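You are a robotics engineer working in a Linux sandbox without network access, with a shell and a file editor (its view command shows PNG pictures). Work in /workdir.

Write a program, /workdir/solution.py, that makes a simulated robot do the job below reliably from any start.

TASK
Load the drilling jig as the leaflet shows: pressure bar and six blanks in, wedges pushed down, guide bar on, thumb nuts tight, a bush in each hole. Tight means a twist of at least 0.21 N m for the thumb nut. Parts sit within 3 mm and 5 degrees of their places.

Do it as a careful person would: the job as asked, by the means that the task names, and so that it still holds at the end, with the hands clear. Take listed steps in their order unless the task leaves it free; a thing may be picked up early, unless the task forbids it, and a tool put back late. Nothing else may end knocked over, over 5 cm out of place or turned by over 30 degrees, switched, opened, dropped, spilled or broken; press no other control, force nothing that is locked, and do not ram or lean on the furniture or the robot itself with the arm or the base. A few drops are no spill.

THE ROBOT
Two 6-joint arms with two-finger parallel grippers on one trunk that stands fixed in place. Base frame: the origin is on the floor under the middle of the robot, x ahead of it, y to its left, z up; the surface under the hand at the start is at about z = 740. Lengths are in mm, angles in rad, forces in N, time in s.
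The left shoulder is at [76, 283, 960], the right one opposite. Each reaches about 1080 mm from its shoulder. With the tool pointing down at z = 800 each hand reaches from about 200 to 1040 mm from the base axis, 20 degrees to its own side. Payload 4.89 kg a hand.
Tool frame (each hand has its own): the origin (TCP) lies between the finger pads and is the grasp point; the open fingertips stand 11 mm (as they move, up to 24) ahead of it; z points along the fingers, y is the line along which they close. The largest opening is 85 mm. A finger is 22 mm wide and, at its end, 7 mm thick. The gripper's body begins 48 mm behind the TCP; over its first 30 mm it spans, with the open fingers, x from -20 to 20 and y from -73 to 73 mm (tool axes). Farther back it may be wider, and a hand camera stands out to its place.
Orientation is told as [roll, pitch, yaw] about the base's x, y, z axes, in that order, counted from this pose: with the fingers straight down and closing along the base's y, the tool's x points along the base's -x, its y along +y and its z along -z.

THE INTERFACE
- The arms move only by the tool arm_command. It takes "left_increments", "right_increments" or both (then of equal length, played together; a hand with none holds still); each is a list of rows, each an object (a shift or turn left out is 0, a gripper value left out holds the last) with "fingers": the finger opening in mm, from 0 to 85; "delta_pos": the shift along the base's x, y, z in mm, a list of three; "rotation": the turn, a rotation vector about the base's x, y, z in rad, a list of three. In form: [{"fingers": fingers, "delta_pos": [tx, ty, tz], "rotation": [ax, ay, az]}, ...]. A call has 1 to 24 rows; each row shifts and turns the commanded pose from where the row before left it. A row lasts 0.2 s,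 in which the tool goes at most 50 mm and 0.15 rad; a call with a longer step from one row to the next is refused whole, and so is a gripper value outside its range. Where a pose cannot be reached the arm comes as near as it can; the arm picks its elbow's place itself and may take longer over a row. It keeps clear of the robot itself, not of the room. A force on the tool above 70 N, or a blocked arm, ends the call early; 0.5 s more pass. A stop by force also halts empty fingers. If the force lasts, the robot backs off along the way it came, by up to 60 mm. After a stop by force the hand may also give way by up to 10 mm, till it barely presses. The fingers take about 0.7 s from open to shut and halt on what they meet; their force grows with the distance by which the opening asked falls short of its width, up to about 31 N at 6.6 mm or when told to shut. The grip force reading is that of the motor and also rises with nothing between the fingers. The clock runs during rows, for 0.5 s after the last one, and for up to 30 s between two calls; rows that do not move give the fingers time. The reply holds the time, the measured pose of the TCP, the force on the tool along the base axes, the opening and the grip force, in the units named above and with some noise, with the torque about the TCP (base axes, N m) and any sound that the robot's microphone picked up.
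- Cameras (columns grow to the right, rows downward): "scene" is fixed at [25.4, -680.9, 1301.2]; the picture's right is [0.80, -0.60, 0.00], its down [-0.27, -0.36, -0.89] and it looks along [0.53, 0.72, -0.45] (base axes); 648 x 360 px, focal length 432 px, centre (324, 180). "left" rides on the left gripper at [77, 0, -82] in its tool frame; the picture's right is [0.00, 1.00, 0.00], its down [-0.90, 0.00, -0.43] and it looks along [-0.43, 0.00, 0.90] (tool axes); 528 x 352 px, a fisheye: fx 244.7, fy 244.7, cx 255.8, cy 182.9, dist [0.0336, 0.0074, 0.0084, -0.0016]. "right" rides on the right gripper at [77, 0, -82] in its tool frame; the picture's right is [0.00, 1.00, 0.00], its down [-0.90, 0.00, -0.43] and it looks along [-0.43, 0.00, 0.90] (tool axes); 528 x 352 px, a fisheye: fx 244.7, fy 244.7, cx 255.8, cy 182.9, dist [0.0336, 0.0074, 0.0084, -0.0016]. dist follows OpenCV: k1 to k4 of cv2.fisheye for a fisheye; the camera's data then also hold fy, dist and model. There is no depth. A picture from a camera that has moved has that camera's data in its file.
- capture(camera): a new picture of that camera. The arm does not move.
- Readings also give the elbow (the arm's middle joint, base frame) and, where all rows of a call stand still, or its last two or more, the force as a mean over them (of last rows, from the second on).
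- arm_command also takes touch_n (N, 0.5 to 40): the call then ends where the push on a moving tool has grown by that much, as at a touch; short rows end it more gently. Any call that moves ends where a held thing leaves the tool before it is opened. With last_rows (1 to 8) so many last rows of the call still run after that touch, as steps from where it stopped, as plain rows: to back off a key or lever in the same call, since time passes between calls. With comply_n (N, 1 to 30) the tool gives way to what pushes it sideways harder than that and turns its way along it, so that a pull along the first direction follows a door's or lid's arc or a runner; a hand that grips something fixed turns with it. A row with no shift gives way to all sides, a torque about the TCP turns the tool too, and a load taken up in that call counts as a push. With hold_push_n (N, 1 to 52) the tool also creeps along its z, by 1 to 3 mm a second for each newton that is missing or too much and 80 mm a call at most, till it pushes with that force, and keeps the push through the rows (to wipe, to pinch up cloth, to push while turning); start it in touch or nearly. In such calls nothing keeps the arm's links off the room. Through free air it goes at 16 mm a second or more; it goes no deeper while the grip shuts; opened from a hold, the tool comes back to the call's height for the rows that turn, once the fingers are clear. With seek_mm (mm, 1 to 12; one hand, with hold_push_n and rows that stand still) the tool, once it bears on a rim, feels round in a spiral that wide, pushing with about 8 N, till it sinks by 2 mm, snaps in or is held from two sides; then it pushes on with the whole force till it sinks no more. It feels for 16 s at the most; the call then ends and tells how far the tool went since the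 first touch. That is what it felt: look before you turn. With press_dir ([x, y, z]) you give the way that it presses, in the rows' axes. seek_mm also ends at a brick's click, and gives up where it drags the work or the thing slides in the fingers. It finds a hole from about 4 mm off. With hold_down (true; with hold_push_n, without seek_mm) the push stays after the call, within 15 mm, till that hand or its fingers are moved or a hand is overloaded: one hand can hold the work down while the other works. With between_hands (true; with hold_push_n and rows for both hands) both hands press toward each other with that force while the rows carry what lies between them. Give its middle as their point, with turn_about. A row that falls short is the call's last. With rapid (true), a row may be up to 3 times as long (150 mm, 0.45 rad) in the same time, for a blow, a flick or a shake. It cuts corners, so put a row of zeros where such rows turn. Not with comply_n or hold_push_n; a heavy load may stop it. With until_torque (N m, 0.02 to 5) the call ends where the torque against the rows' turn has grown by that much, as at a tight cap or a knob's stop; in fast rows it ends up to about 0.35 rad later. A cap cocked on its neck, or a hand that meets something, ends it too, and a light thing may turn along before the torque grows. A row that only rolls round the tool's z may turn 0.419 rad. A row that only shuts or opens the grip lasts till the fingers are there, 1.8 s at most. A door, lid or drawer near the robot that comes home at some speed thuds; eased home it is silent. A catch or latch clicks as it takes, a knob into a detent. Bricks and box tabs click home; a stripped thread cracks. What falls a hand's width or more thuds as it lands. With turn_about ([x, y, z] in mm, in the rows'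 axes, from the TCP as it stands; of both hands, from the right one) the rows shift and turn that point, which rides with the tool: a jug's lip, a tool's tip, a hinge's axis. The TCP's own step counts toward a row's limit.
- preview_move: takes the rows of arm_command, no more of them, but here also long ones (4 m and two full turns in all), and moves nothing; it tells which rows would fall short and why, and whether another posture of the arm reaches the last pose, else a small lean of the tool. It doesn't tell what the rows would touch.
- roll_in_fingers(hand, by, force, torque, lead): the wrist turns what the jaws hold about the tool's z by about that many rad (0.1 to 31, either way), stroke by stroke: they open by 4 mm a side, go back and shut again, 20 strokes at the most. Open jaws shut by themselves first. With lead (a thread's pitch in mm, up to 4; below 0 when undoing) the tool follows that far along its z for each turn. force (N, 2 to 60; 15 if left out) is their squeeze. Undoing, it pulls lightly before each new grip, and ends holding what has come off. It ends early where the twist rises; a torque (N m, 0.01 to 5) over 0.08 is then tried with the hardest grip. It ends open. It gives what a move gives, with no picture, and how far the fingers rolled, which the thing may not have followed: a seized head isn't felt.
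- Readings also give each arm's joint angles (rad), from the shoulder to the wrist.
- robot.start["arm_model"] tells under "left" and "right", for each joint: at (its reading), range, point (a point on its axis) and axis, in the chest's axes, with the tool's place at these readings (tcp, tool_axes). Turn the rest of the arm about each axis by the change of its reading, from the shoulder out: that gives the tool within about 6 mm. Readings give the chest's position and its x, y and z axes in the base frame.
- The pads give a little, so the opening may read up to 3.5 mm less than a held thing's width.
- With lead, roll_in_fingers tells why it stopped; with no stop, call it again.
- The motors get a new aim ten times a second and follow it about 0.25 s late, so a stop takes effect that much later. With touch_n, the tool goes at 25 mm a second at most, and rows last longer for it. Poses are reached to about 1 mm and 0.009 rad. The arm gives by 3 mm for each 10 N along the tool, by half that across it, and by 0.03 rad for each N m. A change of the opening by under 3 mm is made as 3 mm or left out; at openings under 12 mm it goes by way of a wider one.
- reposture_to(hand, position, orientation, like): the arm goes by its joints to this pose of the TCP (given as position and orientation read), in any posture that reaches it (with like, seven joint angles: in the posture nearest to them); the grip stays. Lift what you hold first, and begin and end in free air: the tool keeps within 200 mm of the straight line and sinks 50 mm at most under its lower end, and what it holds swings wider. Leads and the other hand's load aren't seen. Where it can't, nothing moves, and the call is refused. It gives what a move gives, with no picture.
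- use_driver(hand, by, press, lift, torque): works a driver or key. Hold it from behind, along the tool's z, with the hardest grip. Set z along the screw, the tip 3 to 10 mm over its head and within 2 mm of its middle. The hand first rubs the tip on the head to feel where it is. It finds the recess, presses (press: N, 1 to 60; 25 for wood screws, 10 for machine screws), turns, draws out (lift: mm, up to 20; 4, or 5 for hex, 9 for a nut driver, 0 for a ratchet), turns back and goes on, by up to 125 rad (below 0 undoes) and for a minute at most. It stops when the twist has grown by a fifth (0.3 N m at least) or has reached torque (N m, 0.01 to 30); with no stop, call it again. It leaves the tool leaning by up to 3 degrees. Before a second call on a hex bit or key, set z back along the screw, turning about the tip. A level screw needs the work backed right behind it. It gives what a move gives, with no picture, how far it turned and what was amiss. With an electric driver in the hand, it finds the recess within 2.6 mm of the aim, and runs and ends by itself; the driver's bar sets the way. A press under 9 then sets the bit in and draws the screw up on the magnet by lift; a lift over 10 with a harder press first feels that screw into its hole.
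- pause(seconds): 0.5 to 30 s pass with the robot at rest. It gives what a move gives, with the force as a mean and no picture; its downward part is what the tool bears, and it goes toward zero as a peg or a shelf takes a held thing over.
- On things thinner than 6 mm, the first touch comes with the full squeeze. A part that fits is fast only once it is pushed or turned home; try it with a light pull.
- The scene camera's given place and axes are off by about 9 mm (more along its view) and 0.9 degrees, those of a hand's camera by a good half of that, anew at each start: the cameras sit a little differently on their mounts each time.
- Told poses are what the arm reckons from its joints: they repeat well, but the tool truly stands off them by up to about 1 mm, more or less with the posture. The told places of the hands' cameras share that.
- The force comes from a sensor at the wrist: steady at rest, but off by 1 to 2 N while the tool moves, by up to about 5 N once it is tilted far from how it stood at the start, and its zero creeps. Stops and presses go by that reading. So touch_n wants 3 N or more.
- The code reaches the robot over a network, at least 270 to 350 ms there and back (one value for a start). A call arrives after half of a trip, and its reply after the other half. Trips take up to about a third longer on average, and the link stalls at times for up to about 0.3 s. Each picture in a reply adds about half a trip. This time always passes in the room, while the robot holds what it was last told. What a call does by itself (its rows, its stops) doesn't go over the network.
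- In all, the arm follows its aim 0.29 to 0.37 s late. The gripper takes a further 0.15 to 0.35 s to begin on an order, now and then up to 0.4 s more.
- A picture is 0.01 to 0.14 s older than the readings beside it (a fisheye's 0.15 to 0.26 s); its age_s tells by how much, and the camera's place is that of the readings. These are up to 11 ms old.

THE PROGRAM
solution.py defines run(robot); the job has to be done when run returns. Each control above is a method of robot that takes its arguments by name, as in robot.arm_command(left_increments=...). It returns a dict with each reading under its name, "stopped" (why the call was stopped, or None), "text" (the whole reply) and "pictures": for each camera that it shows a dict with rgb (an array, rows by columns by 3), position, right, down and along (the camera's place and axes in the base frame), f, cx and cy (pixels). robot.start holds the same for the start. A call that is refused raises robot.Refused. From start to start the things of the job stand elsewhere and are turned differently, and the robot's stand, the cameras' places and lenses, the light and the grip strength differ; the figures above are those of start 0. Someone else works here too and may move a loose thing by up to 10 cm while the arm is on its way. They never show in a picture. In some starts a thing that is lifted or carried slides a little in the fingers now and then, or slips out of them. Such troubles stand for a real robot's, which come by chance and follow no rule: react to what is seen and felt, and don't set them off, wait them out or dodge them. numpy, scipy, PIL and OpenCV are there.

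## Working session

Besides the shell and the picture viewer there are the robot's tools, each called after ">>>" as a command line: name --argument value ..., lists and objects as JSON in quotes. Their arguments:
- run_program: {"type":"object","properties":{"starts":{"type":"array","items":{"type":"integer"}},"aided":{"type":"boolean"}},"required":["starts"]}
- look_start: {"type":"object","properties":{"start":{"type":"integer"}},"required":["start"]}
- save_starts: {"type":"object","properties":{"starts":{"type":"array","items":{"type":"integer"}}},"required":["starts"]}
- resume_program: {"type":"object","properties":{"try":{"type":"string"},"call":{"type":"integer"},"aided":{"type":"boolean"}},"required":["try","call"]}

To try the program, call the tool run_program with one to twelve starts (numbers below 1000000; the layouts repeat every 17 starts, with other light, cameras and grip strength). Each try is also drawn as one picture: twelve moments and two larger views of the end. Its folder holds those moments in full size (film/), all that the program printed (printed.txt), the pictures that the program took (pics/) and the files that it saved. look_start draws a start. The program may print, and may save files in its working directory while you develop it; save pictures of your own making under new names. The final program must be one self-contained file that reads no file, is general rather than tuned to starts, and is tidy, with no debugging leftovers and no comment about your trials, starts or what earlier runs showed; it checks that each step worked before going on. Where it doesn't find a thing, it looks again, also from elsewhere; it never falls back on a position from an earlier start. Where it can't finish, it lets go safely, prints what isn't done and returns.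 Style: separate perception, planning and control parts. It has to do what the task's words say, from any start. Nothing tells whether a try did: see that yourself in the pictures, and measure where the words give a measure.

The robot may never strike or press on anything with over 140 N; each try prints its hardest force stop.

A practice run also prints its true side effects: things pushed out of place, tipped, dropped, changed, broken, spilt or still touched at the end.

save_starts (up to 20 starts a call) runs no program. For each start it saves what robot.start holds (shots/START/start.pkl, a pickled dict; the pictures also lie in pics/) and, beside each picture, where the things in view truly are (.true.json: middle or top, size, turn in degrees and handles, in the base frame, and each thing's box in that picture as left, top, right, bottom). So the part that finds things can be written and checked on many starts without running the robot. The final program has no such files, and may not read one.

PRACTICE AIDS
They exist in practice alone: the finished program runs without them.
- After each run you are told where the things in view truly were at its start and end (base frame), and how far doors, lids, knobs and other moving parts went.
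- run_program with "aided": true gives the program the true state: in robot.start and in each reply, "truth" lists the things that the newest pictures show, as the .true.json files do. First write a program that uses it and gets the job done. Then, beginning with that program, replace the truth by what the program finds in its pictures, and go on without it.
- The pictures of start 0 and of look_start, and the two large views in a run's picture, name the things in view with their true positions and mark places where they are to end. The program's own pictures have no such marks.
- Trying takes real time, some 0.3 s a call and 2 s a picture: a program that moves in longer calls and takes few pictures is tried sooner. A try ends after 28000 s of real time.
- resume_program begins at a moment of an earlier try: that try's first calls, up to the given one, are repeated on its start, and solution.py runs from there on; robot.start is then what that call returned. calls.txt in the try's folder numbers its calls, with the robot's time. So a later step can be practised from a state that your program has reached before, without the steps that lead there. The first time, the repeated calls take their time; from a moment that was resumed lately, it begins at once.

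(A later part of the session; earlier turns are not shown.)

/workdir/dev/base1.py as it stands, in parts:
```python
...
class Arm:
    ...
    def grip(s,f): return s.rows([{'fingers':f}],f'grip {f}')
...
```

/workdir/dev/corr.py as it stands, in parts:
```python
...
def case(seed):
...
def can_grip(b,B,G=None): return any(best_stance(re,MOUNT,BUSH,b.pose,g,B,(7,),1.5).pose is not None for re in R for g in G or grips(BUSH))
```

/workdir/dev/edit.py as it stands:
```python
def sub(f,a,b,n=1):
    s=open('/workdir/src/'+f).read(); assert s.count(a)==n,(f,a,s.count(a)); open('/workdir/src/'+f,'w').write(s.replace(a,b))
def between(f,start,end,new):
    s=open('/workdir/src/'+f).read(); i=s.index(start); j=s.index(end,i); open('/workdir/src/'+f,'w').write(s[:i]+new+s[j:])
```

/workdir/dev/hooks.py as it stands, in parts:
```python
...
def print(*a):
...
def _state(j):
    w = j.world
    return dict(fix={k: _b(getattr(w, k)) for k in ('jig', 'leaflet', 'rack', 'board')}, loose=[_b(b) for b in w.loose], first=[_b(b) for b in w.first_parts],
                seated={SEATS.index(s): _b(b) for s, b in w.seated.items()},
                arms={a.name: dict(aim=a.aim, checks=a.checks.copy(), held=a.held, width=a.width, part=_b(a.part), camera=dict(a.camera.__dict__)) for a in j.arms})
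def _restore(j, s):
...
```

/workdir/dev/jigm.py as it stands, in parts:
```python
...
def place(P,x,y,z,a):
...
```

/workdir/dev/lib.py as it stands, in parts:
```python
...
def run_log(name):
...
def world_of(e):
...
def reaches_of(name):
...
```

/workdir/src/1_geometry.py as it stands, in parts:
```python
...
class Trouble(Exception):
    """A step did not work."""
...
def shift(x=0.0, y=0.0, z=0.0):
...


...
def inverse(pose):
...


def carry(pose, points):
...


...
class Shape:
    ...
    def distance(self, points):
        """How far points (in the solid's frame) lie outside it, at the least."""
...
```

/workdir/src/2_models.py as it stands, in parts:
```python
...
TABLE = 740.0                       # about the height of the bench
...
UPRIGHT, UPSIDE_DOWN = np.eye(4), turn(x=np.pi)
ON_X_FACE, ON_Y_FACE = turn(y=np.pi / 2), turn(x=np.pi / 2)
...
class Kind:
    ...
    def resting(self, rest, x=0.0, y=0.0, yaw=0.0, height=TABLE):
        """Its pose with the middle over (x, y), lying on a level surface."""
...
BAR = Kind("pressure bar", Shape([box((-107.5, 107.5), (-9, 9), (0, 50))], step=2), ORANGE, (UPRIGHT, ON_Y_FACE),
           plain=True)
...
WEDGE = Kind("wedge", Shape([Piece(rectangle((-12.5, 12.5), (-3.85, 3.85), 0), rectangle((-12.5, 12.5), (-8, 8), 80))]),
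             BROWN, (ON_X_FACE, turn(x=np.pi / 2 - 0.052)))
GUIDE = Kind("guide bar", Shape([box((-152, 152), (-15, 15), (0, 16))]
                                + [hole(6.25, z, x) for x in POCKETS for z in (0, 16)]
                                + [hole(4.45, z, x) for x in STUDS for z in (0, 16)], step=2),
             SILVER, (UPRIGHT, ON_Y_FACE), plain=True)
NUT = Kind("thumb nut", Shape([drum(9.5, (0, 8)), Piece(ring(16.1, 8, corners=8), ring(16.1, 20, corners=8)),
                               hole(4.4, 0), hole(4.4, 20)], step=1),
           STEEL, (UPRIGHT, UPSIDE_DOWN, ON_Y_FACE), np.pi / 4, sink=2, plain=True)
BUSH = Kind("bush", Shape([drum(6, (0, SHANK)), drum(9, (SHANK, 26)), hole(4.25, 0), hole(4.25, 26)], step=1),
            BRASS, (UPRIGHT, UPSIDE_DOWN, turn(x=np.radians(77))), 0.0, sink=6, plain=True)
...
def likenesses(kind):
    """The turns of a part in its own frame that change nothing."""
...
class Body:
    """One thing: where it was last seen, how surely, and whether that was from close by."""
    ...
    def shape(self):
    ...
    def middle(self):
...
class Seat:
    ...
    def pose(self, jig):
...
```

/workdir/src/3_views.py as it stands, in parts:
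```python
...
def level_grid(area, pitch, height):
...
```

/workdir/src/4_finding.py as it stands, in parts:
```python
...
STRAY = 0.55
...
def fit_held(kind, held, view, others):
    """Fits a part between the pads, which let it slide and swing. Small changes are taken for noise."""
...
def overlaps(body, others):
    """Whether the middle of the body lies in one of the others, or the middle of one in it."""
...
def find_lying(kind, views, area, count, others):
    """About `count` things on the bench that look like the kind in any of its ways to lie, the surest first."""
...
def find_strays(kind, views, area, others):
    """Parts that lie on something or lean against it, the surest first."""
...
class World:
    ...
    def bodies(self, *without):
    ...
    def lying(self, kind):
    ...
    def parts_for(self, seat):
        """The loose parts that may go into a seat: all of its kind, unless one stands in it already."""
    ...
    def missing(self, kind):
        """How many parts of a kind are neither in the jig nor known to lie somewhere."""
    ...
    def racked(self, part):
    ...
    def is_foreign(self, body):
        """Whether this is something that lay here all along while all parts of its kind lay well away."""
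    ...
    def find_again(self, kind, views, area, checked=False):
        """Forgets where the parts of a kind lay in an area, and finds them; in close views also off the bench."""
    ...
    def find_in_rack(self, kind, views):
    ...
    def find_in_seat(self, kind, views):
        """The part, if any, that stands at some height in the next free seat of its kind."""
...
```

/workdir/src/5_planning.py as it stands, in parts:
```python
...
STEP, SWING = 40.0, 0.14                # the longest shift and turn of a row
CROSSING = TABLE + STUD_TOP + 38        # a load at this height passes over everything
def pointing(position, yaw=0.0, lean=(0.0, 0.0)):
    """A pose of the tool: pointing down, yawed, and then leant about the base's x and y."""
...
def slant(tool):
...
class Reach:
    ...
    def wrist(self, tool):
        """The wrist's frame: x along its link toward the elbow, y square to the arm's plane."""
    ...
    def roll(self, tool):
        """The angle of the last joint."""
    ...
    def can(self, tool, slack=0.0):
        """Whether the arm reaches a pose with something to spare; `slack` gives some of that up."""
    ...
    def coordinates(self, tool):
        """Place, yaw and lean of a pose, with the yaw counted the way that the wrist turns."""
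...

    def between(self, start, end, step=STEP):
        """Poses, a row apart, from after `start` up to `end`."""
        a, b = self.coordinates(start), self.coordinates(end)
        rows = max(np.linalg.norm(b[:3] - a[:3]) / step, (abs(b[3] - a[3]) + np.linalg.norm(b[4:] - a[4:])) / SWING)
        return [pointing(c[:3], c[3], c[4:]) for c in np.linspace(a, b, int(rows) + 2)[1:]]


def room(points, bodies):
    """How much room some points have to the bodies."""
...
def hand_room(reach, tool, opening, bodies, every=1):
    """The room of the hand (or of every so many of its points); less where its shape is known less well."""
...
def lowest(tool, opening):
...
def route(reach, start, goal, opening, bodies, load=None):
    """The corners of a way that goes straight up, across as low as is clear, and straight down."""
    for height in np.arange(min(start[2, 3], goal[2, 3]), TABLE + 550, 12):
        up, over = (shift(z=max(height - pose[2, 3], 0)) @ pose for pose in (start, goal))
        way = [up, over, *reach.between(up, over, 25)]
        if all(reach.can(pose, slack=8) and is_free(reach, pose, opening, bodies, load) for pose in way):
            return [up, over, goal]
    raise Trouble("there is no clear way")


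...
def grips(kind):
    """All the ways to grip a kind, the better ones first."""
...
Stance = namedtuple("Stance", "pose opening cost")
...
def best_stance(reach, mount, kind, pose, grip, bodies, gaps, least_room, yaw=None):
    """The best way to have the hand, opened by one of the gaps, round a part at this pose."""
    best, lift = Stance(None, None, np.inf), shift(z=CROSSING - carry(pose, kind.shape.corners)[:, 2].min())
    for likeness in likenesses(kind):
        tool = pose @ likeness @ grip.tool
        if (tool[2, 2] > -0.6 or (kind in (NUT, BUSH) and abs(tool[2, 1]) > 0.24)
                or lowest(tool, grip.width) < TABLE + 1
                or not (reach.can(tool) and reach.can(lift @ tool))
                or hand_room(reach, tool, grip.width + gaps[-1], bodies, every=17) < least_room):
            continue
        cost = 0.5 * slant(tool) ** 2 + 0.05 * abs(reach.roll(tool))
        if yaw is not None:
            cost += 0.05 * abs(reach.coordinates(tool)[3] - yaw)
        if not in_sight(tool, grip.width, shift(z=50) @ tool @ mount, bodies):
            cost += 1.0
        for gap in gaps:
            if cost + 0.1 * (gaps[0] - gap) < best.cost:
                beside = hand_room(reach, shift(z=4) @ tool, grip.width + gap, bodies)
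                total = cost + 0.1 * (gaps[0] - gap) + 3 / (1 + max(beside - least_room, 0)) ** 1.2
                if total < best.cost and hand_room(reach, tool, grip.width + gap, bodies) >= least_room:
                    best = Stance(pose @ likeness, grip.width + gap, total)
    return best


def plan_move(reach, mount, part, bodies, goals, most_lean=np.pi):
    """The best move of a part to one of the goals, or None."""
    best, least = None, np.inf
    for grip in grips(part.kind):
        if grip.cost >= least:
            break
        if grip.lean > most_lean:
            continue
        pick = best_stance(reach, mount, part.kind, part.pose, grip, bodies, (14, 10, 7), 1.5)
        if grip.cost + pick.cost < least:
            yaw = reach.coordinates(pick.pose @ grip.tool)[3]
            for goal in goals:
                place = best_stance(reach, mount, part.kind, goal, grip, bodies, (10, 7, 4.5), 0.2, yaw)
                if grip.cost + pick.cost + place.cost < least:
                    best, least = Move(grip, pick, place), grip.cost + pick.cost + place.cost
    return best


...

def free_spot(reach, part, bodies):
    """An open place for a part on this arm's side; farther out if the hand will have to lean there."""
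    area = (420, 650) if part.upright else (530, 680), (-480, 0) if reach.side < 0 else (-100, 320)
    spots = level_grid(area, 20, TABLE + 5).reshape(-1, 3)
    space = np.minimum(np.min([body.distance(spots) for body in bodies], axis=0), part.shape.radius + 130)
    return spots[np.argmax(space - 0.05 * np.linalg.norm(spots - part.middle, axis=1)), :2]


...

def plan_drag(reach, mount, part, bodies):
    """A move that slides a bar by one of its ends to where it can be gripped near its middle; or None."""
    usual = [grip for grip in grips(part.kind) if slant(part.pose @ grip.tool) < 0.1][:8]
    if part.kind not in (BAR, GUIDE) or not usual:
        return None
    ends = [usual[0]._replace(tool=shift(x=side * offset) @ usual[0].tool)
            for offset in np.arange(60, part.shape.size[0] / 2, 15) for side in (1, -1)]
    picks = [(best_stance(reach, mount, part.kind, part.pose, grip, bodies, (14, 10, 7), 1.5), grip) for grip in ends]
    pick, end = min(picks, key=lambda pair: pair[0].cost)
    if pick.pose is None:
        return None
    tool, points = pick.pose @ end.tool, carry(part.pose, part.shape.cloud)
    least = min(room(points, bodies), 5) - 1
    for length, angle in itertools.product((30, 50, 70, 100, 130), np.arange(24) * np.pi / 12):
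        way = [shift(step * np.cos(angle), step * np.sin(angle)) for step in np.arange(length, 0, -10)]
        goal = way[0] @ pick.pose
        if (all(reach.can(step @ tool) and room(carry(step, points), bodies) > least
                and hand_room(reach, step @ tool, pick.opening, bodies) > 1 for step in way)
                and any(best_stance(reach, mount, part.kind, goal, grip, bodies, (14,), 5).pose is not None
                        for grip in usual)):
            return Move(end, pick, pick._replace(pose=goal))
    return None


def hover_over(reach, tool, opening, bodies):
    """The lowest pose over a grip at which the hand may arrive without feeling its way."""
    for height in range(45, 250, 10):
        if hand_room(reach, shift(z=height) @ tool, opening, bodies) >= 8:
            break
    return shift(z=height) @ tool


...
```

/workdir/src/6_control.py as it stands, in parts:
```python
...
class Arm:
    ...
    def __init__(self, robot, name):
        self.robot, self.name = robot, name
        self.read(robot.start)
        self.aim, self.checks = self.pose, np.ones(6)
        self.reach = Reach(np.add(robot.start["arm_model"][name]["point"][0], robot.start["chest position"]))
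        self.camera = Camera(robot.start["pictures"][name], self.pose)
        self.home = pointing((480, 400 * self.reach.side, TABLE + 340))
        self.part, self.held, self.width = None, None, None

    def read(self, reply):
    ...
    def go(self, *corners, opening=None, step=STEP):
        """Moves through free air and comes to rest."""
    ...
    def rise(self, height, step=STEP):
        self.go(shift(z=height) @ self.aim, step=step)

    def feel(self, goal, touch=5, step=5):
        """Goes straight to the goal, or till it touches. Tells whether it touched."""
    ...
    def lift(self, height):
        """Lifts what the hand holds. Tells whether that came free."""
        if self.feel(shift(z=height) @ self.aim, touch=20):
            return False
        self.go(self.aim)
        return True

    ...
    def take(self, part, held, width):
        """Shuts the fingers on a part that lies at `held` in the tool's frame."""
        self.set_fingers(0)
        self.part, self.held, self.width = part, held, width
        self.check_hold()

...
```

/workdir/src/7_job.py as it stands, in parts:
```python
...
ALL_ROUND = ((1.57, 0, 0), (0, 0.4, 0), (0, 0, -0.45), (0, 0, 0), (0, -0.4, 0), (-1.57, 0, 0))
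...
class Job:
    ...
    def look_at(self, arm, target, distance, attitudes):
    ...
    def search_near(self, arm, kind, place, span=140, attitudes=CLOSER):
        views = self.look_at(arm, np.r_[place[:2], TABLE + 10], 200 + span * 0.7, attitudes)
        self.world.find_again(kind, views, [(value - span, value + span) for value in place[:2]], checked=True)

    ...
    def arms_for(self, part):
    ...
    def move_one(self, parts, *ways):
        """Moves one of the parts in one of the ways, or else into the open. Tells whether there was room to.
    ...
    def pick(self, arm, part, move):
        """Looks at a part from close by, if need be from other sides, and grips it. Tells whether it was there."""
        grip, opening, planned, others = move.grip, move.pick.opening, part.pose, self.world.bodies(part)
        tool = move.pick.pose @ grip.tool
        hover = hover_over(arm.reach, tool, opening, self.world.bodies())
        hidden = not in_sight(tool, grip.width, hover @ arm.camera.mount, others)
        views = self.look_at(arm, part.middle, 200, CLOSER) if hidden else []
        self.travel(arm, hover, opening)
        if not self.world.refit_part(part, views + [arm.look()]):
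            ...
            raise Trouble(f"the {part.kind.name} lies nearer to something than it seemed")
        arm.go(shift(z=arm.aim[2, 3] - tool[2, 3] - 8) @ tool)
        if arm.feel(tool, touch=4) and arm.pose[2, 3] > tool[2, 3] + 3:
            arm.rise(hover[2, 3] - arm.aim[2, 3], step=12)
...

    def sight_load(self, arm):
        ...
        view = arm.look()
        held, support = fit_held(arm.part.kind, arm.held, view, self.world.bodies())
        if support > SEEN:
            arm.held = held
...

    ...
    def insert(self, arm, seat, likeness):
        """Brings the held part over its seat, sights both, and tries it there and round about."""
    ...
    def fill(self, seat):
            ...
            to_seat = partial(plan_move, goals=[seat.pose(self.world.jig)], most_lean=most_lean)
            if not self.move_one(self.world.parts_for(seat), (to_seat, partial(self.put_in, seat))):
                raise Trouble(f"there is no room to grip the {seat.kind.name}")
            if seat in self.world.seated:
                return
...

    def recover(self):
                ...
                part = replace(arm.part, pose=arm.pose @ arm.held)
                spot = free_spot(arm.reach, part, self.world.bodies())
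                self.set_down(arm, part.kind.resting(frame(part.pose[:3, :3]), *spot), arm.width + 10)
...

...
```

```bash
cd /workdir && for s in 120 121 123 124 125 126 127; do echo "=== $s"; grep  "SLIP\|AGAIN\|strays\|NOPLAN\|PLAN" runs/062_start$s/log.txt | cut -c1-170 | awk '/SLIP press/{f=1} /PLAN blank/{f=0} f' | head -12; done; grep -n "" runs/062_start127/log.txt | awk '/PLAN blank/{f=1} /PLAN wedge/{f=0} f' | grep -v "jig 0\." | cut -c1-150 | head -70
```

```text
=== 120
[71 187s] SLIP pressure bar [ -4.3 -84.  191.6]
[79 202s] strays pressure bar 0.86[625. -20. 748.]z-0.0 0.86[625. -20. 748.]z0.0 0.86[625. -20. 748.]z0.0 0.86[625. -20. 748.]z0.0 err[-0.2 -0.3 -0.7] tilt90
[79 202s] AGAIN pressure bar missing 0 ['0.83[625. -21. 749.] err[-0.2 -0.6  0. ] tilt90'] TRUTH 
[79 202s] PLAN pressure bar  right put_aside from [624.8 -20.6 749. ] cost 2.5 2.6 0.1 yaw -89>-45 slant 8>8 open 57 60
[92 251s] PLAN pressure bar  right put_aside from [ 650. -480.  752.] cost 2.7 0.3 0.5 yaw -45>-45 slant 38>52 open 64 60
[105 283s] PLAN pressure bar  right put_aside from [ 650.  -480.   850.5] cost 2.7 0.5 0.4 yaw 45>45 slant 52>38 open 32 28
[120 322s] PLAN pressure bar 0 right seat from [ 650. -480.  765.] cost 0.0 0.1 0.5 yaw 45>90 slant 0>0 open 32 28
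=== 121
[52 139s] SLIP pressure bar [ -0.7 -72.9 191.7]
[60 155s] strays pressure bar 0.87[585. -52. 749.]z-0.0 0.87[585. -52. 748.]z-0.0 0.87[585. -52. 748.]z0.0 0.87[585. -52. 748.]z0.0 err[-0.5 -1.1 -0.5] tilt90
[60 155s] AGAIN pressure bar missing 0 ['0.84[585. -53. 749.] err[-0.5 -1.5  0. ] tilt90'] TRUTH 
[60 155s] PLAN pressure bar  right put_aside from [585.5 -52.5 749. ] cost 2.7 0.4 0.5 yaw 67>45 slant 38>52 open 64 60
[74 212s] PLAN pressure bar  right put_aside from [ 550.  -100.   850.5] cost 2.7 0.5 0.4 yaw -45>0 slant 52>38 open 32 28
[90 255s] PLAN pressure bar 0 right seat from [ 550. -100.  765.] cost 0.0 0.1 0.6 yaw 0>90 slant 0>0 open 32 28
=== 123
[68 176s] SLIP pressure bar [  5.1 -37.8 192.2]
[76 192s] strays pressure bar 0.78[706. -56. 806.]z0.2 0.78[706. -57. 806.]z0.2 0.78[706. -56. 806.]z-0.2 0.78[706. -57. 806.]z-0.2 err[ 0.1 -0.5 -0.9] tilt79
[76 192s] AGAIN pressure bar missing 0 ['0.66[706. -56. 806.] err[ 0.1 -0.5 -0.9] tilt79'] TRUTH 
[76 192s] PLAN pressure bar  right put_aside from [706.1 -56.5 806.1] cost 2.7 0.3 0.4 yaw -16>-0 slant 18>45 open 64 60
[89 244s] PLAN pressure bar  right put_aside from [ 670.  -480.   850.5] cost 2.7 0.5 0.4 yaw -90>-45 slant 52>38 open 32 28
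[105 287s] PLAN pressure bar 0 right seat from [ 670. -480.  765.] cost 0.0 0.1 0.6 yaw -45>-90 slant 0>0 open 32 28
=== 124
[65 170s] SLIP pressure bar [  47.1 -191.4  191.7]
[73 187s] strays pressure bar 0.91[497. -79. 765.]z1.0 0.91[497. -79. 765.]z1.0 0.91[497. -79. 765.]z-1.0 0.91[497. -79. 765.]z-1.0 err[ 0.  -0.8 -0.2] tilt0
[73 187s] AGAIN pressure bar missing 0 ['0.86[497. -79. 765.] err[-0.  -0.8  0. ] tilt0'] TRUTH 
[73 187s] PLAN pressure bar 0 right seat from [497.  -78.8 765. ] cost 0.0 0.1 0.6 yaw 26>90 slant 0>0 open 32 28
=== 125
[52 135s] SLIP pressure bar [  0.1 -23.6 192.3]
[61 155s] strays pressure bar 0.91[665. -31. 783.]z1.0 0.91[665. -31. 783.]z1.0 0.91[665. -31. 783.]z1.0 0.91[665. -31. 783.]z-1.0 err[-0.1 -0.2 -1.7] tilt0
[61 155s] AGAIN pressure bar missing 0 ['0.91[665. -31. 784.] err[-0.3  0.  -1.3] tilt0'] TRUTH 
[61 155s] PLAN pressure bar 0 right seat from [664.7 -31.  783.7] cost 0.0 0.9 0.5 yaw 90>90 slant 0>0 open 32 28
=== 126
[66 169s] SLIP pressure bar [ -0.8 -23.7 164. ]
[74 183s] strays pressure bar 0.89[664. -30. 784.]z-1.0 0.89[664. -30. 784.]z1.0 0.89[664. -30. 784.]z1.0 0.89[664. -30. 784.]z-1.0 err[-0.3  0.6 -1.1] tilt0
[74 183s] AGAIN pressure bar missing 0 ['0.89[663. -30. 784.] err[-0.6  0.8 -0.8] tilt0'] TRUTH 
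[74 183s] PLAN pressure bar 0 right seat from [663.4 -30.2 784.2] cost 0.0 0.7 0.5 yaw -90>-90 slant 1>0 open 32 28
=== 127
[95 247s] SLIP pressure bar [ -54.9 -144.8  180.2]
[103 262s] strays pressure bar 0.91[448.  70. 747.]z-0.0 0.91[448.  70. 747.]z-0.0 0.90[448.  70. 747.]z-0.0 0.90[448.  70. 747.]z-0.0 err[-0.6  0.6 -2. ] tilt90
[103 262s] AGAIN pressure bar missing 0 ['0.86[448.  70. 749.] err[-0.6  0.8  0. ] tilt90'] TRUTH 
[103 262s] PLAN pressure bar  right put_aside from [448.4  69.8 749. ] cost 2.7 0.3 0.6 yaw 89>-0 slant 38>52 open 64 60
[118 318s] PLAN pressure bar  right put_aside from [ 670.  -480.   850.5] cost 2.7 0.5 0.4 yaw -90>-45 slant 52>38 open 32 28
[134 361s] PLAN pressure bar 0 right seat from [ 670. -480.  765.] cost 0.0 0.1 0.6 yaw -45>-90 slant 0>0 open 32 28
181:[152 404s] PLAN blank 85 left seat from [475.7 343.  806. ] cost 0.0 0.9 0.2 yaw 71>90 slant 0>0 open 33 33
182:[155 412s]    fit1 blank 0.53 d[-0.3  0.2 -0.1] r[ 0. -0. -0.] err[ 0.5  0.2 -0.1] tilt0
183:[157 417s]    feel False rest[-0.8 -0.1  0.1] rot[ 0.1 -0.3 -0.3] F[ 0.3 -0.2 -0.7] w33.2
184:[159 421s]    feel False rest[-0.9  0.2  0.7] rot[-0.2  0.2 -0.3] F[ 0.8 -0.3 -1.7] w23.1
185:[162 428s]    held blank 0.61 w22.8 F[ 0.4 -0.5 -1. ] T[8. 5. 0.]  err[ 0.2  0.5 -0.2] tilt1
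187:[165 439s]    feel False rest[-0.5 -0.1  3.6] rot[0.2 0.2 0.3] F[ 0.1 -0.3  5.5] w22.8
189:[168 444s]    fit1 blank 0.67 d[-0.4  0.1 -0.3] r[ 0.  -0.1  0. ] err[-0.1  0.8  0.1] tilt0
190:[168 444s] PLAN blank 51 left seat from [592.5 242.1 806. ] cost 0.0 0.9 0.2 yaw 71>90 slant 0>0 open 37 33
191:[171 451s]    fit1 blank 0.72 d[-0.   0.3 -0.2] r[ 0.  -0.  -0.1] err[ 0.5  0.4 -0.2] tilt0
192:[173 456s]    feel False rest[-0.2  0.1 -0.5] rot[ 0.1  0.2 -0.1] F[ 0.6 -0.4 -1.1] w36.7
193:[175 460s]    feel False rest[ 0.   0.5 -0.1] rot[-0.3 -0.  -0.1] F[ 0.9 -0.6 -1.7] w22.8
194:[178 467s]    held blank 0.54 w22.8 F[ 0.6 -0.7 -1.4] T[10.  9. -1.]  err[-0.2  0.2  0.5] tilt0
196:[181 478s]    feel False rest[-0.1 -0.6  2.5] rot[ 0.1 -0.1 -0.2] F[-0.8 -0.3  3.5] w22.8
198:[184 482s]    fit1 blank 0.66 d[-0.6 -0.1 -0.3] r[-0.1  0.   0. ] err[-0.1 -0.2  0.7] tilt0
199:[184 482s] PLAN blank 17 left seat from [547.3 258.3 806. ] cost 0.0 0.1 0.2 yaw 70>90 slant 0>0 open 37 33
200:[186 486s]    fit1 blank 0.70 d[-0.3 -0.  -0.2] r[-0.1  0.   0. ] err[-0.   0.3 -0.2] tilt0
201:[188 491s]    feel False rest[-0.4  0.1  0.2] rot[-0.1  0.1  0.2] F[ 1.1 -0.7 -1.1] w36.7
202:[190 495s]    feel False rest[-0.7 -0.   0.4] rot[-0.2  0.1 -0.2] F[ 0.2 -1.  -1.7] w23.1
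203:[193 501s]    held blank 0.54 w23.1 F[ 0.3 -0.4 -0.7] T[5. 4. 1.]  err[ 0.3 -0.4  0.3] tilt0
205:[196 512s]    feel False rest[ 0.  -0.2  1.8] rot[ 0.2  0.1 -0.3] F[ 0.  -0.3  2.9] w22.8
207:[199 516s]    fit1 blank 0.64 d[ 0.1  0.  -0.3] r[-0.2 -0.1  0. ] err[-0.5  0.3  0.5] tilt0
208:[199 516s] PLAN blank -17 left seat from [611.3 295.  806. ] cost 0.0 0.9 0.2 yaw 71>90 slant 0>0 open 37 33
209:[202 524s]    fit1 blank 0.62 d[-0.4  0.3 -0.1] r[-0.   0.   0.2] err[-0.1  0.3 -0.1] tilt0
210:[204 528s]    feel False rest[ 0.1  0.1 -0.2] rot[-0.1  0.   0.3] F[ 0.1 -0.3 -0.8] w36.7
211:[206 533s]    feel False rest[ 0.  -0.2 -0.2] rot[-0.2 -0.1  0.3] F[-0.5 -0.4 -1.9] w22.8
212:[209 539s]    held blank 0.59 w22.8 F[ 0.6  0.  -1.2] T[-1.  9.  1.] SLID d[0. 0. 0.] r[0.  2.1 0. ] err[ 0.5 -1.6 -0.4] tilt0
214:[211 547s]    feel True rest[-0.1 -0.3 32.1] rot[0.2 0.  0. ] F[ 0.  -0.1 -0.1] w22.8
215:[212 549s]    feel False rest[-0.3  0.  -0.1] rot[0.2 0.  0. ] F[ 0.4 -0.3 -1.4] w22.8
216:[214 551s]    held blank 0.45 w22.8 F[ 0.3 -0.3 -1.3] T[ 3.  6. -1.]  err[ 0.1 -1.6  0.3] tilt2
218:[216 558s]    feel True rest[-0.1 -0.3 31.8] rot[ 0.2  0.  -0.1] F[ 0.2 -0.9 -0.2] w22.8
219:[217 561s]    feel False rest[-0.3  0.3  0. ] rot[ 0.2  0.  -0.1] F[ 0.5 -0.4 -1.5] w22.8
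220:[219 562s]    held blank 0.47 w22.8 F[-0.2 -0.1 -1.5] T[ 2. -2. -3.]  err[ 0.5 -1.3  0.6] tilt2
222:[221 570s]    feel True rest[ 0.1 -0.  32. ] rot[ 0.2 -0.1 -0.1] F[ 0.4 -0.1  0.4] w22.8
223:[222 573s]    feel False rest[-0.1  0.4  0.2] rot[ 0.2  0.  -0.1] F[ 0.3 -0.6 -1.7] w22.8
224:[224 575s]    held blank 0.50 w22.8 F[-0.2 -0.7 -1.4] T[ 9. -3. -4.] SLID d[ 0.  0. -0.] r[0.  2.1 0. ] err[ 0.1 -3.7  0.5] tilt2
226:[226 582s]    feel True rest[ 0.2 -0.4 32. ] rot[-0.1 -0.1 -0.1] F[ 0.1 -0.4  0.3] w22.8
227:[227 585s]    feel False rest[ 0.4 -0.5 -0.5] rot[-0.1 -0.1 -0.1] F[ 0.3 -0.2 -2.3] w22.8
228:[229 586s]    held blank 0.47 w22.8 F[ 0.4 -0.3 -1.8] T[ 4.  4. -3.]  err[ 0.  -2.9  0.2] tilt4
230:[231 594s]    feel True rest[-0.3 -0.1 31.9] rot[-0.1 -0.1 -0.1] F[ 0.3 -0.1  0. ] w22.8
231:[232 597s]    feel False rest[-0.3 -0.2 -0.2] rot[-0.1 -0.1 -0.1] F[ 0.1 -0.4 -1.9] w22.8
232:[234 598s]    held blank 0.41 w22.8 F[ 0.  -0.4 -2. ] T[ 5.  0. -3.]  err[ 0.1 -3.3 -0.7] tilt4
234:[236 606s]    feel True rest[-0.4  0.  31.4] rot[-0.1 -0.1 -0.1] F[ 0.4 -0.8 -0.3] w22.8
235:[237 609s]    feel False rest[-0.1  0.1 -1.2] rot[-0.1 -0.1 -0.1] F[-0.2 -0.8 -1.7] w22.8
236:[239 611s]    held blank 0.44 w22.8 F[ 0.3 -0.6 -1.8] T[ 9.  4. -2.]  err[ 0.2 -3.6 -0.2] tilt4
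238:[241 618s]    feel True rest[-0.  -0.6 32.1] rot[-0.1 -0.1 -0. ] F[ 0.3 -0.4 -0.1] w22.8
239:[242 621s]    feel False rest[-0.1  0.2  0.1] rot[-0.1 -0.1 -0. ] F[ 0.1 -0.6 -1.3] w22.8
240:[244 623s]    held blank 0.43 w22.8 F[ 0.2 -0.6 -1.1] T[ 8.  2. -3.] SLID d[-0.  0. -0.] r[0. 2. 0.] err[ 0.1 -5.7 -0.3] tilt4
242:[246 630s]    feel True rest[-0.3 -0.2 31.4] rot[ 0.1  0.  -0.1] F[ 0.4 -0.9 -0.1] w22.8
243:[247 633s]    feel False rest[-0.4 -0.1 -0.3] rot[ 0.1  0.  -0.1] F[-0.2 -0.1 -1.7] w22.8
244:[249 635s]    held blank 0.40 w22.8 F[-0.2 -0.7 -1.7] T[10. -2. -3.]  err[ 0.5 -5.2 -0.7] tilt7
246:[251 643s]    feel True rest[ 0.4 -0.3 31.9] rot[ 0.1 -0.1 -0. ] F[ 0.1 -0.3 -0.3] w22.8
247:[252 645s]    feel False rest[ 0.2 -0.2 -0.2] rot[ 0.1  0.  -0. ] F[-0.3 -0.9 -1.2] w22.8
248:[254 647s]    held blank 0.43 w22.8 F[-0.2 -1.1 -1.3] T[16. -4. -4.]  err[ 0.2 -5.5  0.1] tilt7
250:[256 654s]    feel True rest[-0.3  0.3 31.8] rot[0.1 0.  0. ] F[ 0.5 -0.8  0.4] w22.8
251:[257 657s]    feel False rest[-0.4  0.1  0.4] rot[0.1 0.  0. ] F[-0.4 -0.8 -1.3] w22.8
252:[259 659s]    held blank 0.48 w22.8 F[-0.2 -1.  -1.5] T[15. -4. -2.]  err[ 0.4 -5.1 -0.8] tilt7
254:[261 666s]    feel True rest[-0.1  0.1 31. ] rot[0.1 0.  0. ] F[-0.3 -0.5  0.1] w22.8
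255:[262 669s]    feel False rest[-0.2  0.3  0.4] rot[0.1 0.  0. ] F[-0.3 -0.3 -1.3] w22.8
256:[263 670s] PRINT trouble: the blank does not go in
257:[264 673s]    feel False rest[-0.1  0.2  0.4] rot[-0.1  0.   0. ] F[ 0.  -0.2 -0.8] w22.8
258:[267 677s]    held blank 0.57 w22.8 F[ 0.2 -0.6 -0.7] T[ 8.  2. -1.] SLID d[ 0.  0. -0.] r[ 0.  -6.2  0. ] err[ 0.3  0.4 -0.5] tilt7
259:[269 683s]    feel True rest[ 0.1 -0.1  3.9] rot[-0.1 -0.2  0. ] F[ 0.4 -0.2 -0.7] w22.8
260:[271 688s] PLAN blank -17 right seat from [420. 120. 800.] cost 0.0 0.1 0.2 yaw 90>90 slant 0>0 open 37 33
261:[274 696s]    fit1 blank 0.56 d[-0.3 -0.4  0. ] r[-0.  -0.  -0.2] err[-0.3 -0.4  0. ] tilt0
262:[276 701s]    feel False rest[-0.5  0.3 -0.5] rot[-0.2 -0.2 -0.2] F[ 0.3  0.1 -0.7] w37.2
263:[278 705s]    feel False rest[-0.5 -0.2  0.2] rot[-0.2 -0.2 -0.2] F[ 0.   0.2 -1.1] w23.1
264:[281 711s]    held blank 0.60 w23.1 F[ 0.2  0.1 -0.6] T[0. 4. 3.]  err[-0.6 -0.2  0.1] tilt0
266:[284 722s]    feel False rest[0.2 0.2 1.5] rot[-0.1 -0.2  0.2] F[ 0.1  0.3 -0.5] w22.8
268:[287 726s]    fit1 blank 0.71 d[-0.3 -0.  -0.3] r[-0.2 -0.1 -0. ] err[-0.6  0.  -0.2] tilt0
269:[287 726s] PLAN blank -51 left seat from [520.9 327.2 806. ] cost 0.0 0.9 0.2 yaw 71>90 slant 0>0 open 33 33
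```

```bash
cd /workdir && python3 - <<'EOF'
import sys; sys.path.insert(0,'dev')
from edit import *
# 3. raised
sub('5_planning.py','''    def between(self, start, end, step=STEP):
''','''    def raised(self, tool, height):
        """The pose higher up. A leaning hand is drawn upright as far as it must be to stay in reach."""
        lifted = shift(z=height) @ tool
        if self.can(lifted) or slant(tool) < 0.1:
            return lifted
        *position, yaw, x, y = self.coordinates(lifted)
        poses = (pointing(position, yaw, (share * x, share * y)) for share in np.linspace(0.95, 0.4, 12))
        return next(filter(self.can, poses), lifted)

    def between(self, start, end, step=STEP):
''')
sub('5_planning.py','''        up, over = (shift(z=max(height - pose[2, 3], 0)) @ pose for pose in (start, goal))
''','''        up, over = (reach.raised(pose, height - pose[2, 3]) if height > pose[2, 3] else pose for pose in (start, goal))
''')
sub('5_planning.py','''    best, lift = Stance(None, None, np.inf), shift(z=CROSSING - carry(pose, kind.shape.corners)[:, 2].min())
''','''    best, lift = Stance(None, None, np.inf), CROSSING - carry(pose, kind.shape.corners)[:, 2].min()
''')
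sub('5_planning.py','''                or not (reach.can(tool) and reach.can(lift @ tool))
                or hand_room(reach, tool, grip.width + gaps[-1], bodies, every=17) < least_room):
            continue
        cost = 0.5 * slant(tool) ** 2 + 0.05 * abs(reach.roll(tool))
''','''                or not reach.can(tool)
                or hand_room(reach, tool, grip.width + gaps[-1], bodies, every=17) < least_room
                or not reach.can(reach.raised(tool, lift))):
            continue
        cost = 0.5 * slant(tool) ** 2 + 0.05 * abs(reach.roll(tool)) + 2 * (not reach.can(shift(z=lift) @ tool))
''')
sub('5_planning.py','''        if hand_room(reach, shift(z=height) @ tool, opening, bodies) >= 8:
            break
    return shift(z=height) @ tool
''','''        if hand_room(reach, reach.raised(tool, height), opening, bodies) >= 8:
            break
    return reach.raised(tool, height)
''')
sub('6_control.py','''        self.go(shift(z=height) @ self.aim, step=step)
''','''        self.go(self.reach.raised(self.aim, height), step=step)
''')
sub('6_control.py','''        if self.feel(shift(z=height) @ self.aim, touch=20):
''','''        if self.feel(self.reach.raised(self.aim, height), touch=20):
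''')
sub('7_job.py','''        arm.go(shift(z=arm.aim[2, 3] - tool[2, 3] - 8) @ tool)
''','''        arm.go(arm.reach.raised(tool, arm.aim[2, 3] - tool[2, 3] - 8))
''')
# 2. several free spots
between('5_planning.py','def free_spot','def plan_drag','''def free_spots(reach, part, bodies, count=1):
    """Open places for a part on this arm's side, the best first; farther out if the hand will have to lean there."""
    area = (420, 650) if part.upright else (530, 680), (-480, 0) if reach.side < 0 else (-100, 320)
    spots = level_grid(area, 20, TABLE + 5).reshape(-1, 3)
    space = np.minimum(np.min([body.distance(spots) for body in bodies], axis=0), part.shape.radius + 130)
    merit = space - 0.05 * np.linalg.norm(spots - part.middle, axis=1)
    for _ in range(count):
        best = spots[np.argmax(merit)]
        merit[np.linalg.norm(spots - best, axis=1) < 90] = -np.inf
        yield best[:2]


def plan_setting_down(reach, mount, part, bodies):
    """A move to an open place, which stands the part up as far as one move can; or None."""
    kind = part.kind

    def goals(rest, spot):
        drop = 0 if part.upright or rest is UPRIGHT else 3
        yaws = np.arange(1 if kind.period == 0 and rest is UPRIGHT else 8) * np.pi / 4
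        poses = [kind.resting(rest, *spot, yaw, TABLE + drop) for yaw in yaws]
        poses = [pose for pose in poses if room(carry(pose, kind.shape.cloud), bodies) > 8]
        if kind is BAR and rest is ON_X_FACE:  # on its end it is only halfway
            return [pose for pose in poses if plan_move(reach, mount, Body(kind, pose), bodies, goals(UPRIGHT, spot))]
        return poses

    if all(best_stance(reach, mount, kind, part.pose, grip, bodies, (7,), 1.5).pose is None for grip in grips(kind)):
        return None
    rests = sorted({BAR: (ON_X_FACE,), BUSH: (ON_Y_FACE,)}.get(kind, ()) + kind.rests, key=lambda rest: -rest[2, 2])
    moves = (plan_move(reach, mount, part, bodies, goals(rest, spot))
             for rest, spot in itertools.product(rests, free_spots(reach, part, bodies, 4)))
    return next(filter(None, moves), None)


''')
sub('7_job.py','spot = free_spot(arm.reach, part, self.world.bodies())','spot = next(free_spots(arm.reach, part, self.world.bodies()))')
# 4. sight from the pose at the grip too
sub('6_control.py','''        self.part, self.held, self.width = None, None, None
''','''        self.part = self.gripped = self.held = self.width = None
''')
sub('6_control.py','''        self.part, self.held, self.width = part, held, width
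''','''        self.part, self.gripped, self.held, self.width = part, held, held, width
''')
sub('7_job.py','''        held, support = fit_held(arm.part.kind, arm.held, view, self.world.bodies())
''','''        starts = [arm.held] if np.allclose(arm.held, arm.gripped) else [arm.gripped, arm.held]
        held, support = max((fit_held(arm.part.kind, start, view, self.world.bodies()) for start in starts),
                            key=lambda fit: fit[1])
''')
EOF
sed -i 's/held=a.held, width/held=a.held, gripped=a.gripped, width/' dev/hooks.py
grep -n "def find_again" -A22 src/4_finding.py
```

```text
302:    def find_again(self, kind, views, area, checked=False):
303-        """Forgets where the parts of a kind lay in an area, and finds them; in close views also off the bench."""
304-        (x0, x1), (y0, y1) = area
305-        for part in self.lying(kind):
306-            if x0 < part.middle[0] < x1 and y0 < part.middle[1] < y1 and not self.racked(part):
307-                self.loose.remove(part)
308-        found = find_lying(kind, views, area, self.missing(kind) + 2, self.bodies())
309-        if checked and kind.plain:
310-            found += [replace(body, score=0.85 * body.score) for body in find_strays(kind, views, area, self.bodies())
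311-                      if body.score > STRAY]
312-        found.sort(key=lambda body: -body.score)
313-        for body in self.find_in_seat(kind, views) + self.find_in_rack(kind, views) + found:
314-            if self.missing(kind) and not overlaps(body, self.loose) and not self.is_foreign(body):
315-                self.loose.append(replace(body, checked=checked))
316-
317-    def find_in_rack(self, kind, views):
318-        found = find_racked(self.rack, views, [self.jig]) if kind in (BLANK, WEDGE) else []
319-        return [body for body in found if body.kind is kind and body.score > SURE]
320-
321-    def fit_in_seat(self, seat, pose, views):
322-        """Fits a part that stands in a seat at about this pose. Round a hole or stud, its height shows well."""
323-        spin = 0.25 if seat.kind is NUT else 0.005
324-        doubt = (0.3, 0.3, 3, 0.004, 0.004, spin) if seat.kind in (NUT, BUSH) else (0.7, 1.5, 0.7, 0.015, 0.01, spin)
```

```bash
cd /workdir && python3 - <<'EOF'
import sys; sys.path.insert(0,'dev')
from edit import *
between('4_finding.py','    def find_again','    def find_in_rack','''    def find_again(self, kind, views, area, checked=False):
        """Forgets where the parts of a kind lay in an area, and finds them; in close views also off the bench."""
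        (x0, x1), (y0, y1) = area
        for part in self.lying(kind):
            if x0 < part.middle[0] < x1 and y0 < part.middle[1] < y1 and not self.racked(part):
                self.loose.remove(part)
        light = self.lying(NUT) + self.lying(BUSH) if kind in (BAR, GUIDE) else []  # a bar may have struck these aside
        others = self.bodies(*light)
        found = find_lying(kind, views, area, self.missing(kind) + 2, others)
        if checked and kind.plain:
            found += [replace(body, score=0.85 * body.score) for body in find_strays(kind, views, area, others)
                      if body.score > STRAY]
        found.sort(key=lambda body: -body.score)
        for body in self.find_in_seat(kind, views) + self.find_in_rack(kind, views) + found:
            taken = overlaps(body, [part for part in self.loose if part not in light])
            if self.missing(kind) and not taken and not self.is_foreign(body):
                self.loose.append(replace(body, checked=checked))
        for struck in [part for part in light if overlaps(part, self.lying(kind))]:
            if struck in self.loose:
                self.loose.remove(struck)
                self.find_again(struck.kind, views, area, checked)

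''')
sub('7_job.py','''        views = self.look_at(arm, np.r_[place[:2], TABLE + 10], 200 + span * 0.7, attitudes)
''','''        target = np.r_[place[:2], np.clip(place[2], TABLE + 10, TABLE + 70)]
        views = self.look_at(arm, target, 200 + span * 0.7, attitudes)
''')
sub('7_job.py','''            if not self.move_one(self.world.parts_for(seat), (to_seat, partial(self.put_in, seat))):
                raise Trouble(f"there is no room to grip the {seat.kind.name}")
''','''            parts = self.world.parts_for(seat)
            if not self.move_one(parts, (to_seat, partial(self.put_in, seat))):
                self.search_near(self.arms_for(parts[0])[0], seat.kind, parts[0].middle, 120, ALL_ROUND)
                raise Trouble(f"there is no room to grip the {seat.kind.name} as it was seen to lie")
''')
EOF
cat > /tmp/t.py <<'EOF'
exec(open('/workdir/dev/corr.py').read())
for name in ('062_start120','062_start126','062_start124'):
    L=run_log(name); e=L[max(L)]; w=world_of(e); RR=reaches_of(name)
    for part in w.loose:
        if part.upright and part.middle[2]<760: continue
        for h,reach in RR.items():
            t=time.time(); m=plan_setting_down(reach,MOUNT,part,w.bodies(part))
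            print(name,part.kind.name,part.middle,h,m and (m.place.pose[:3,2:].T,np.degrees([slant(m.pick.pose@m.grip.tool),slant(m.place.pose@m.grip.tool)])),round(time.time()-t,1))
            if m:
                tool=m.pick.pose@m.grip.tool; hv=hover_over(reach,tool,m.pick.opening,w.bodies()); print(' hover',hv[:3,3]-tool[:3,3],np.degrees(slant(hv)),reach.can(hv))
                up=reach.raised(tool,35); r=route(reach,up,shift(z=45)@m.place.pose@m.grip.tool,m.grip.width,w.bodies(part),carry(inverse(m.grip.tool),part.shape.cloud))
                print(' route',[(p[:3,3].round(),round(np.degrees(slant(p)))) for p in r],[round(hand_room(reach,p,m.grip.width,w.bodies(part)),1) for p in reach.between(tool,up,10)+reach.between(up,r[0],10)])
for seed in (-1,13,46):
    b,B,jig=case(seed); print(seed,can_grip(b,B))
EOF
python3 /tmp/t.py
```

```text
062_start120 bush [764.13  26.   833.48] right None 2.1
062_start120 bush [764.13  26.   833.48] left (array([[  0.  ,   0.  ,   1.  ],
       [520.  , -20.  , 740.01]]), array([21., 21.])) 2.9
 hover [ 0.  0. 75.] 16.800000000761734 True
 route [(array([773.,  27., 969.]), 14), (array([529., -20., 969.]), 21), (array([529., -20., 825.]), 21)] [np.float64(5.0), np.float64(5.4), np.float64(3.0), np.float64(0.8), np.float64(-0.5), np.float64(-0.2), np.float64(5.2), np.float64(8.8), np.float64(13.5), 20.0, 20.0, 20.0]
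062_start126 bush [530.   -60.   751.72] right (array([[  0.97,  -0.  ,   0.22],
       [517.33, -60.  , 748.8 ]]), array([0., 0.])) 15.6
 hover [ 0.  0. 45.] 0.00011459665254114654 True
 route [(array([537., -60., 821.]), 0), (array([537., -60., 821.]), 0), (array([537., -60., 819.]), 0)] [20.0, 20.0, 20.0, 20.0, 20.0, 20.0]
062_start126 bush [530.   -60.   751.72] left (array([[  0.97,  -0.  ,   0.22],
       [517.33, -60.  , 748.8 ]]), array([0., 0.])) 17.3
 hover [ 0.  0. 45.] 0.00011459665254114654 True
 route [(array([537., -60., 821.]), 0), (array([537., -60., 821.]), 0), (array([537., -60., 819.]), 0)] [20.0, 20.0, 20.0, 20.0, 20.0, 20.0]
-1 False
13 True
46 True
```

```bash
cd /workdir && python3 - <<'EOF'
import sys; sys.path.insert(0,'dev')
from edit import *
between('5_planning.py','def plan_setting_down','def plan_drag','''def plan_setting_down(reach, mount, part, bodies):
    """A move to an open place, which stands the part up as far as one move can; or None."""
    kind = part.kind
    rests = sorted({BAR: (ON_X_FACE,), BUSH: (ON_Y_FACE,)}.get(kind, ()) + kind.rests, key=lambda rest: -rest[2, 2])
    spots = list(free_spots(reach, part, bodies, 4))

    @lru_cache(maxsize=None)
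    def goals(rank, spot):
        """The poses in one of the rests; short of upright, only those from which a further move gains."""
        rest = rests[rank]
        drop = 0 if part.upright or rest is UPRIGHT else 3
        yaws = np.arange(1 if kind.period == 0 and rest is UPRIGHT else 8) * np.pi / 4
        poses = [kind.resting(rest, *spot, yaw, TABLE + drop) for yaw in yaws]
        poses = [pose for pose in poses if room(carry(pose, kind.shape.cloud), bodies) > 8]
        if rank == 0 or kind is WEDGE:
            return poses
        further = [pose for better in range(rank) for pose in goals(better, spot)]
        return [pose for pose in poses if plan_move(reach, mount, Body(kind, pose), bodies, further)]

    if all(best_stance(reach, mount, kind, part.pose, grip, bodies, (7,), 1.5).pose is None for grip in grips(kind)):
        return None
    moves = (plan_move(reach, mount, part, bodies, goals(rank, spot)) for rank in range(len(rests)) for spot in spots)
    return next(filter(None, moves), None)


''')
sub('5_planning.py','        yield best[:2]\n','        yield tuple(best[:2])\n')
sub('5_planning.py','for share in np.linspace(0.95, 0.4, 12))','for share in np.linspace(0.95, 0, 20))')
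sub('5_planning.py','''                or not reach.can(tool)
                or hand_room(reach, tool, grip.width + gaps[-1], bodies, every=17) < least_room
                or not reach.can(reach.raised(tool, lift))):
            continue
        cost = 0.5 * slant(tool) ** 2 + 0.05 * abs(reach.roll(tool)) + 2 * (not reach.can(shift(z=lift) @ tool))
''','''                or not reach.can(tool)
                or hand_room(reach, tool, grip.width + gaps[-1], bodies, every=17) < least_room):
            continue
        cost = 0.5 * slant(tool) ** 2 + 0.05 * abs(reach.roll(tool))
        if not reach.can(shift(z=lift) @ tool):
            cost += 2.0
            way_up = (reach.raised(tool, height) for height in np.linspace(lift, 0, 10, endpoint=False))
            if cost > best.cost or not all(reach.can(step) and hand_room(reach, step, grip.width, bodies, 3) > -1
                                           for step in way_up):
                continue
''')
sub('5_planning.py','''    best, least = None, np.inf
    for grip in grips(part.kind):
        if grip.cost >= least:
''','''    best, least = None, np.inf
    for grip in grips(part.kind):
        if grip.cost >= least or not goals:
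''')
EOF
python3 /tmp/t.py
```

```text
062_start120 bush [764.13  26.   833.48] right None 2.4
062_start120 bush [764.13  26.   833.48] left (array([[  0.  ,   0.  ,   1.  ],
       [520.  , -20.  , 740.01]]), array([21., 21.])) 4.4
 hover [ 0.  0. 75.] 16.800000000761734 True
 route [(array([773.,  27., 969.]), 14), (array([529., -20., 969.]), 21), (array([529., -20., 825.]), 21)] [np.float64(5.0), np.float64(5.4), np.float64(3.0), np.float64(0.8), np.float64(-0.5), np.float64(-0.2), np.float64(5.2), np.float64(8.8), np.float64(13.5), 20.0, 20.0, 20.0]
062_start126 bush [530.   -60.   751.72] right (array([[  0.69,   0.69,   0.22],
       [521.04, -68.96, 748.8 ]]), array([0., 0.])) 49.9
 hover [ 0.  0. 45.] 0.00011459665254114654 True
 route [(array([537., -60., 821.]), 0), (array([535., -55., 821.]), 0), (array([535., -55., 819.]), 0)] [20.0, 20.0, 20.0, 20.0, 20.0, 20.0]
062_start126 bush [530.   -60.   751.72] left (array([[  0.69,  -0.69,   0.22],
       [521.04, -51.04, 748.8 ]]), array([0., 0.])) 44.4
 hover [ 0.  0. 45.] 0.00011459665254114654 True
 route [(array([537., -60., 821.]), 0), (array([535., -65., 821.]), 0), (array([535., -65., 819.]), 0)] [20.0, 20.0, 20.0, 20.0, 20.0, 20.0]
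-1 False
13 True
46 True
```

```bash
cd /workdir && cat > /tmp/t2.py <<'EOF'
exec(open('/workdir/dev/corr.py').read())
b,B,jig=case(-1)
def stretch(reach,tool): return np.linalg.norm(carry(reach.wrist(tool),(100,134*reach.side,0))-reach.base)
for reach in R:
  for g in grips(BUSH):
    for l in likenesses(BUSH):
        tool=b.pose@l@g.tool
        if tool[2,2]<-.6 and abs(tool[2,1])<.24 and reach.can(tool) and lowest(tool,g.width)>TABLE+1 and hand_room(reach,tool,g.width+7,B,17)>1.5 and hand_room(reach,tool,g.width+7,B)>1.5:
            W=[reach.raised(tool,h) for h in np.linspace(20,203,10)]
            print(reach.side,round(g.cost,1),tool[:3,2],round(stretch(reach,tool)),round(reach.roll(tool),2),[(round(np.degrees(slant(p))),round(stretch(reach,p)),round(hand_room(reach,p,g.width,B,3))) for p in W])
EOF
python3 /tmp/t2.py
```

```text
1.0 3.3 [-0.1  -0.26 -0.96] 794 -2.45 [(16, 796, 1), (16, 798, 0), (16, 800, 7), (16, 803, 17), (16, 806, 20), (16, 810, 20), (16, 814, 20), (16, 819, 20), (16, 825, 20), (16, 830, 20)]
1.0 3.6 [-0.1  -0.26 -0.96] 794 -2.45 [(16, 796, 1), (16, 797, -1), (16, 800, 7), (16, 803, 17), (16, 806, 20), (16, 810, 20), (16, 814, 20), (16, 819, 20), (16, 824, 20), (16, 830, 20)]
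1.0 3.9 [-0.1  -0.26 -0.96] 794 -2.46 [(16, 796, 1), (16, 797, -1), (16, 800, 7), (16, 803, 19), (16, 806, 20), (16, 810, 20), (16, 815, 20), (16, 819, 20), (16, 825, 20), (16, 831, 20)]
```

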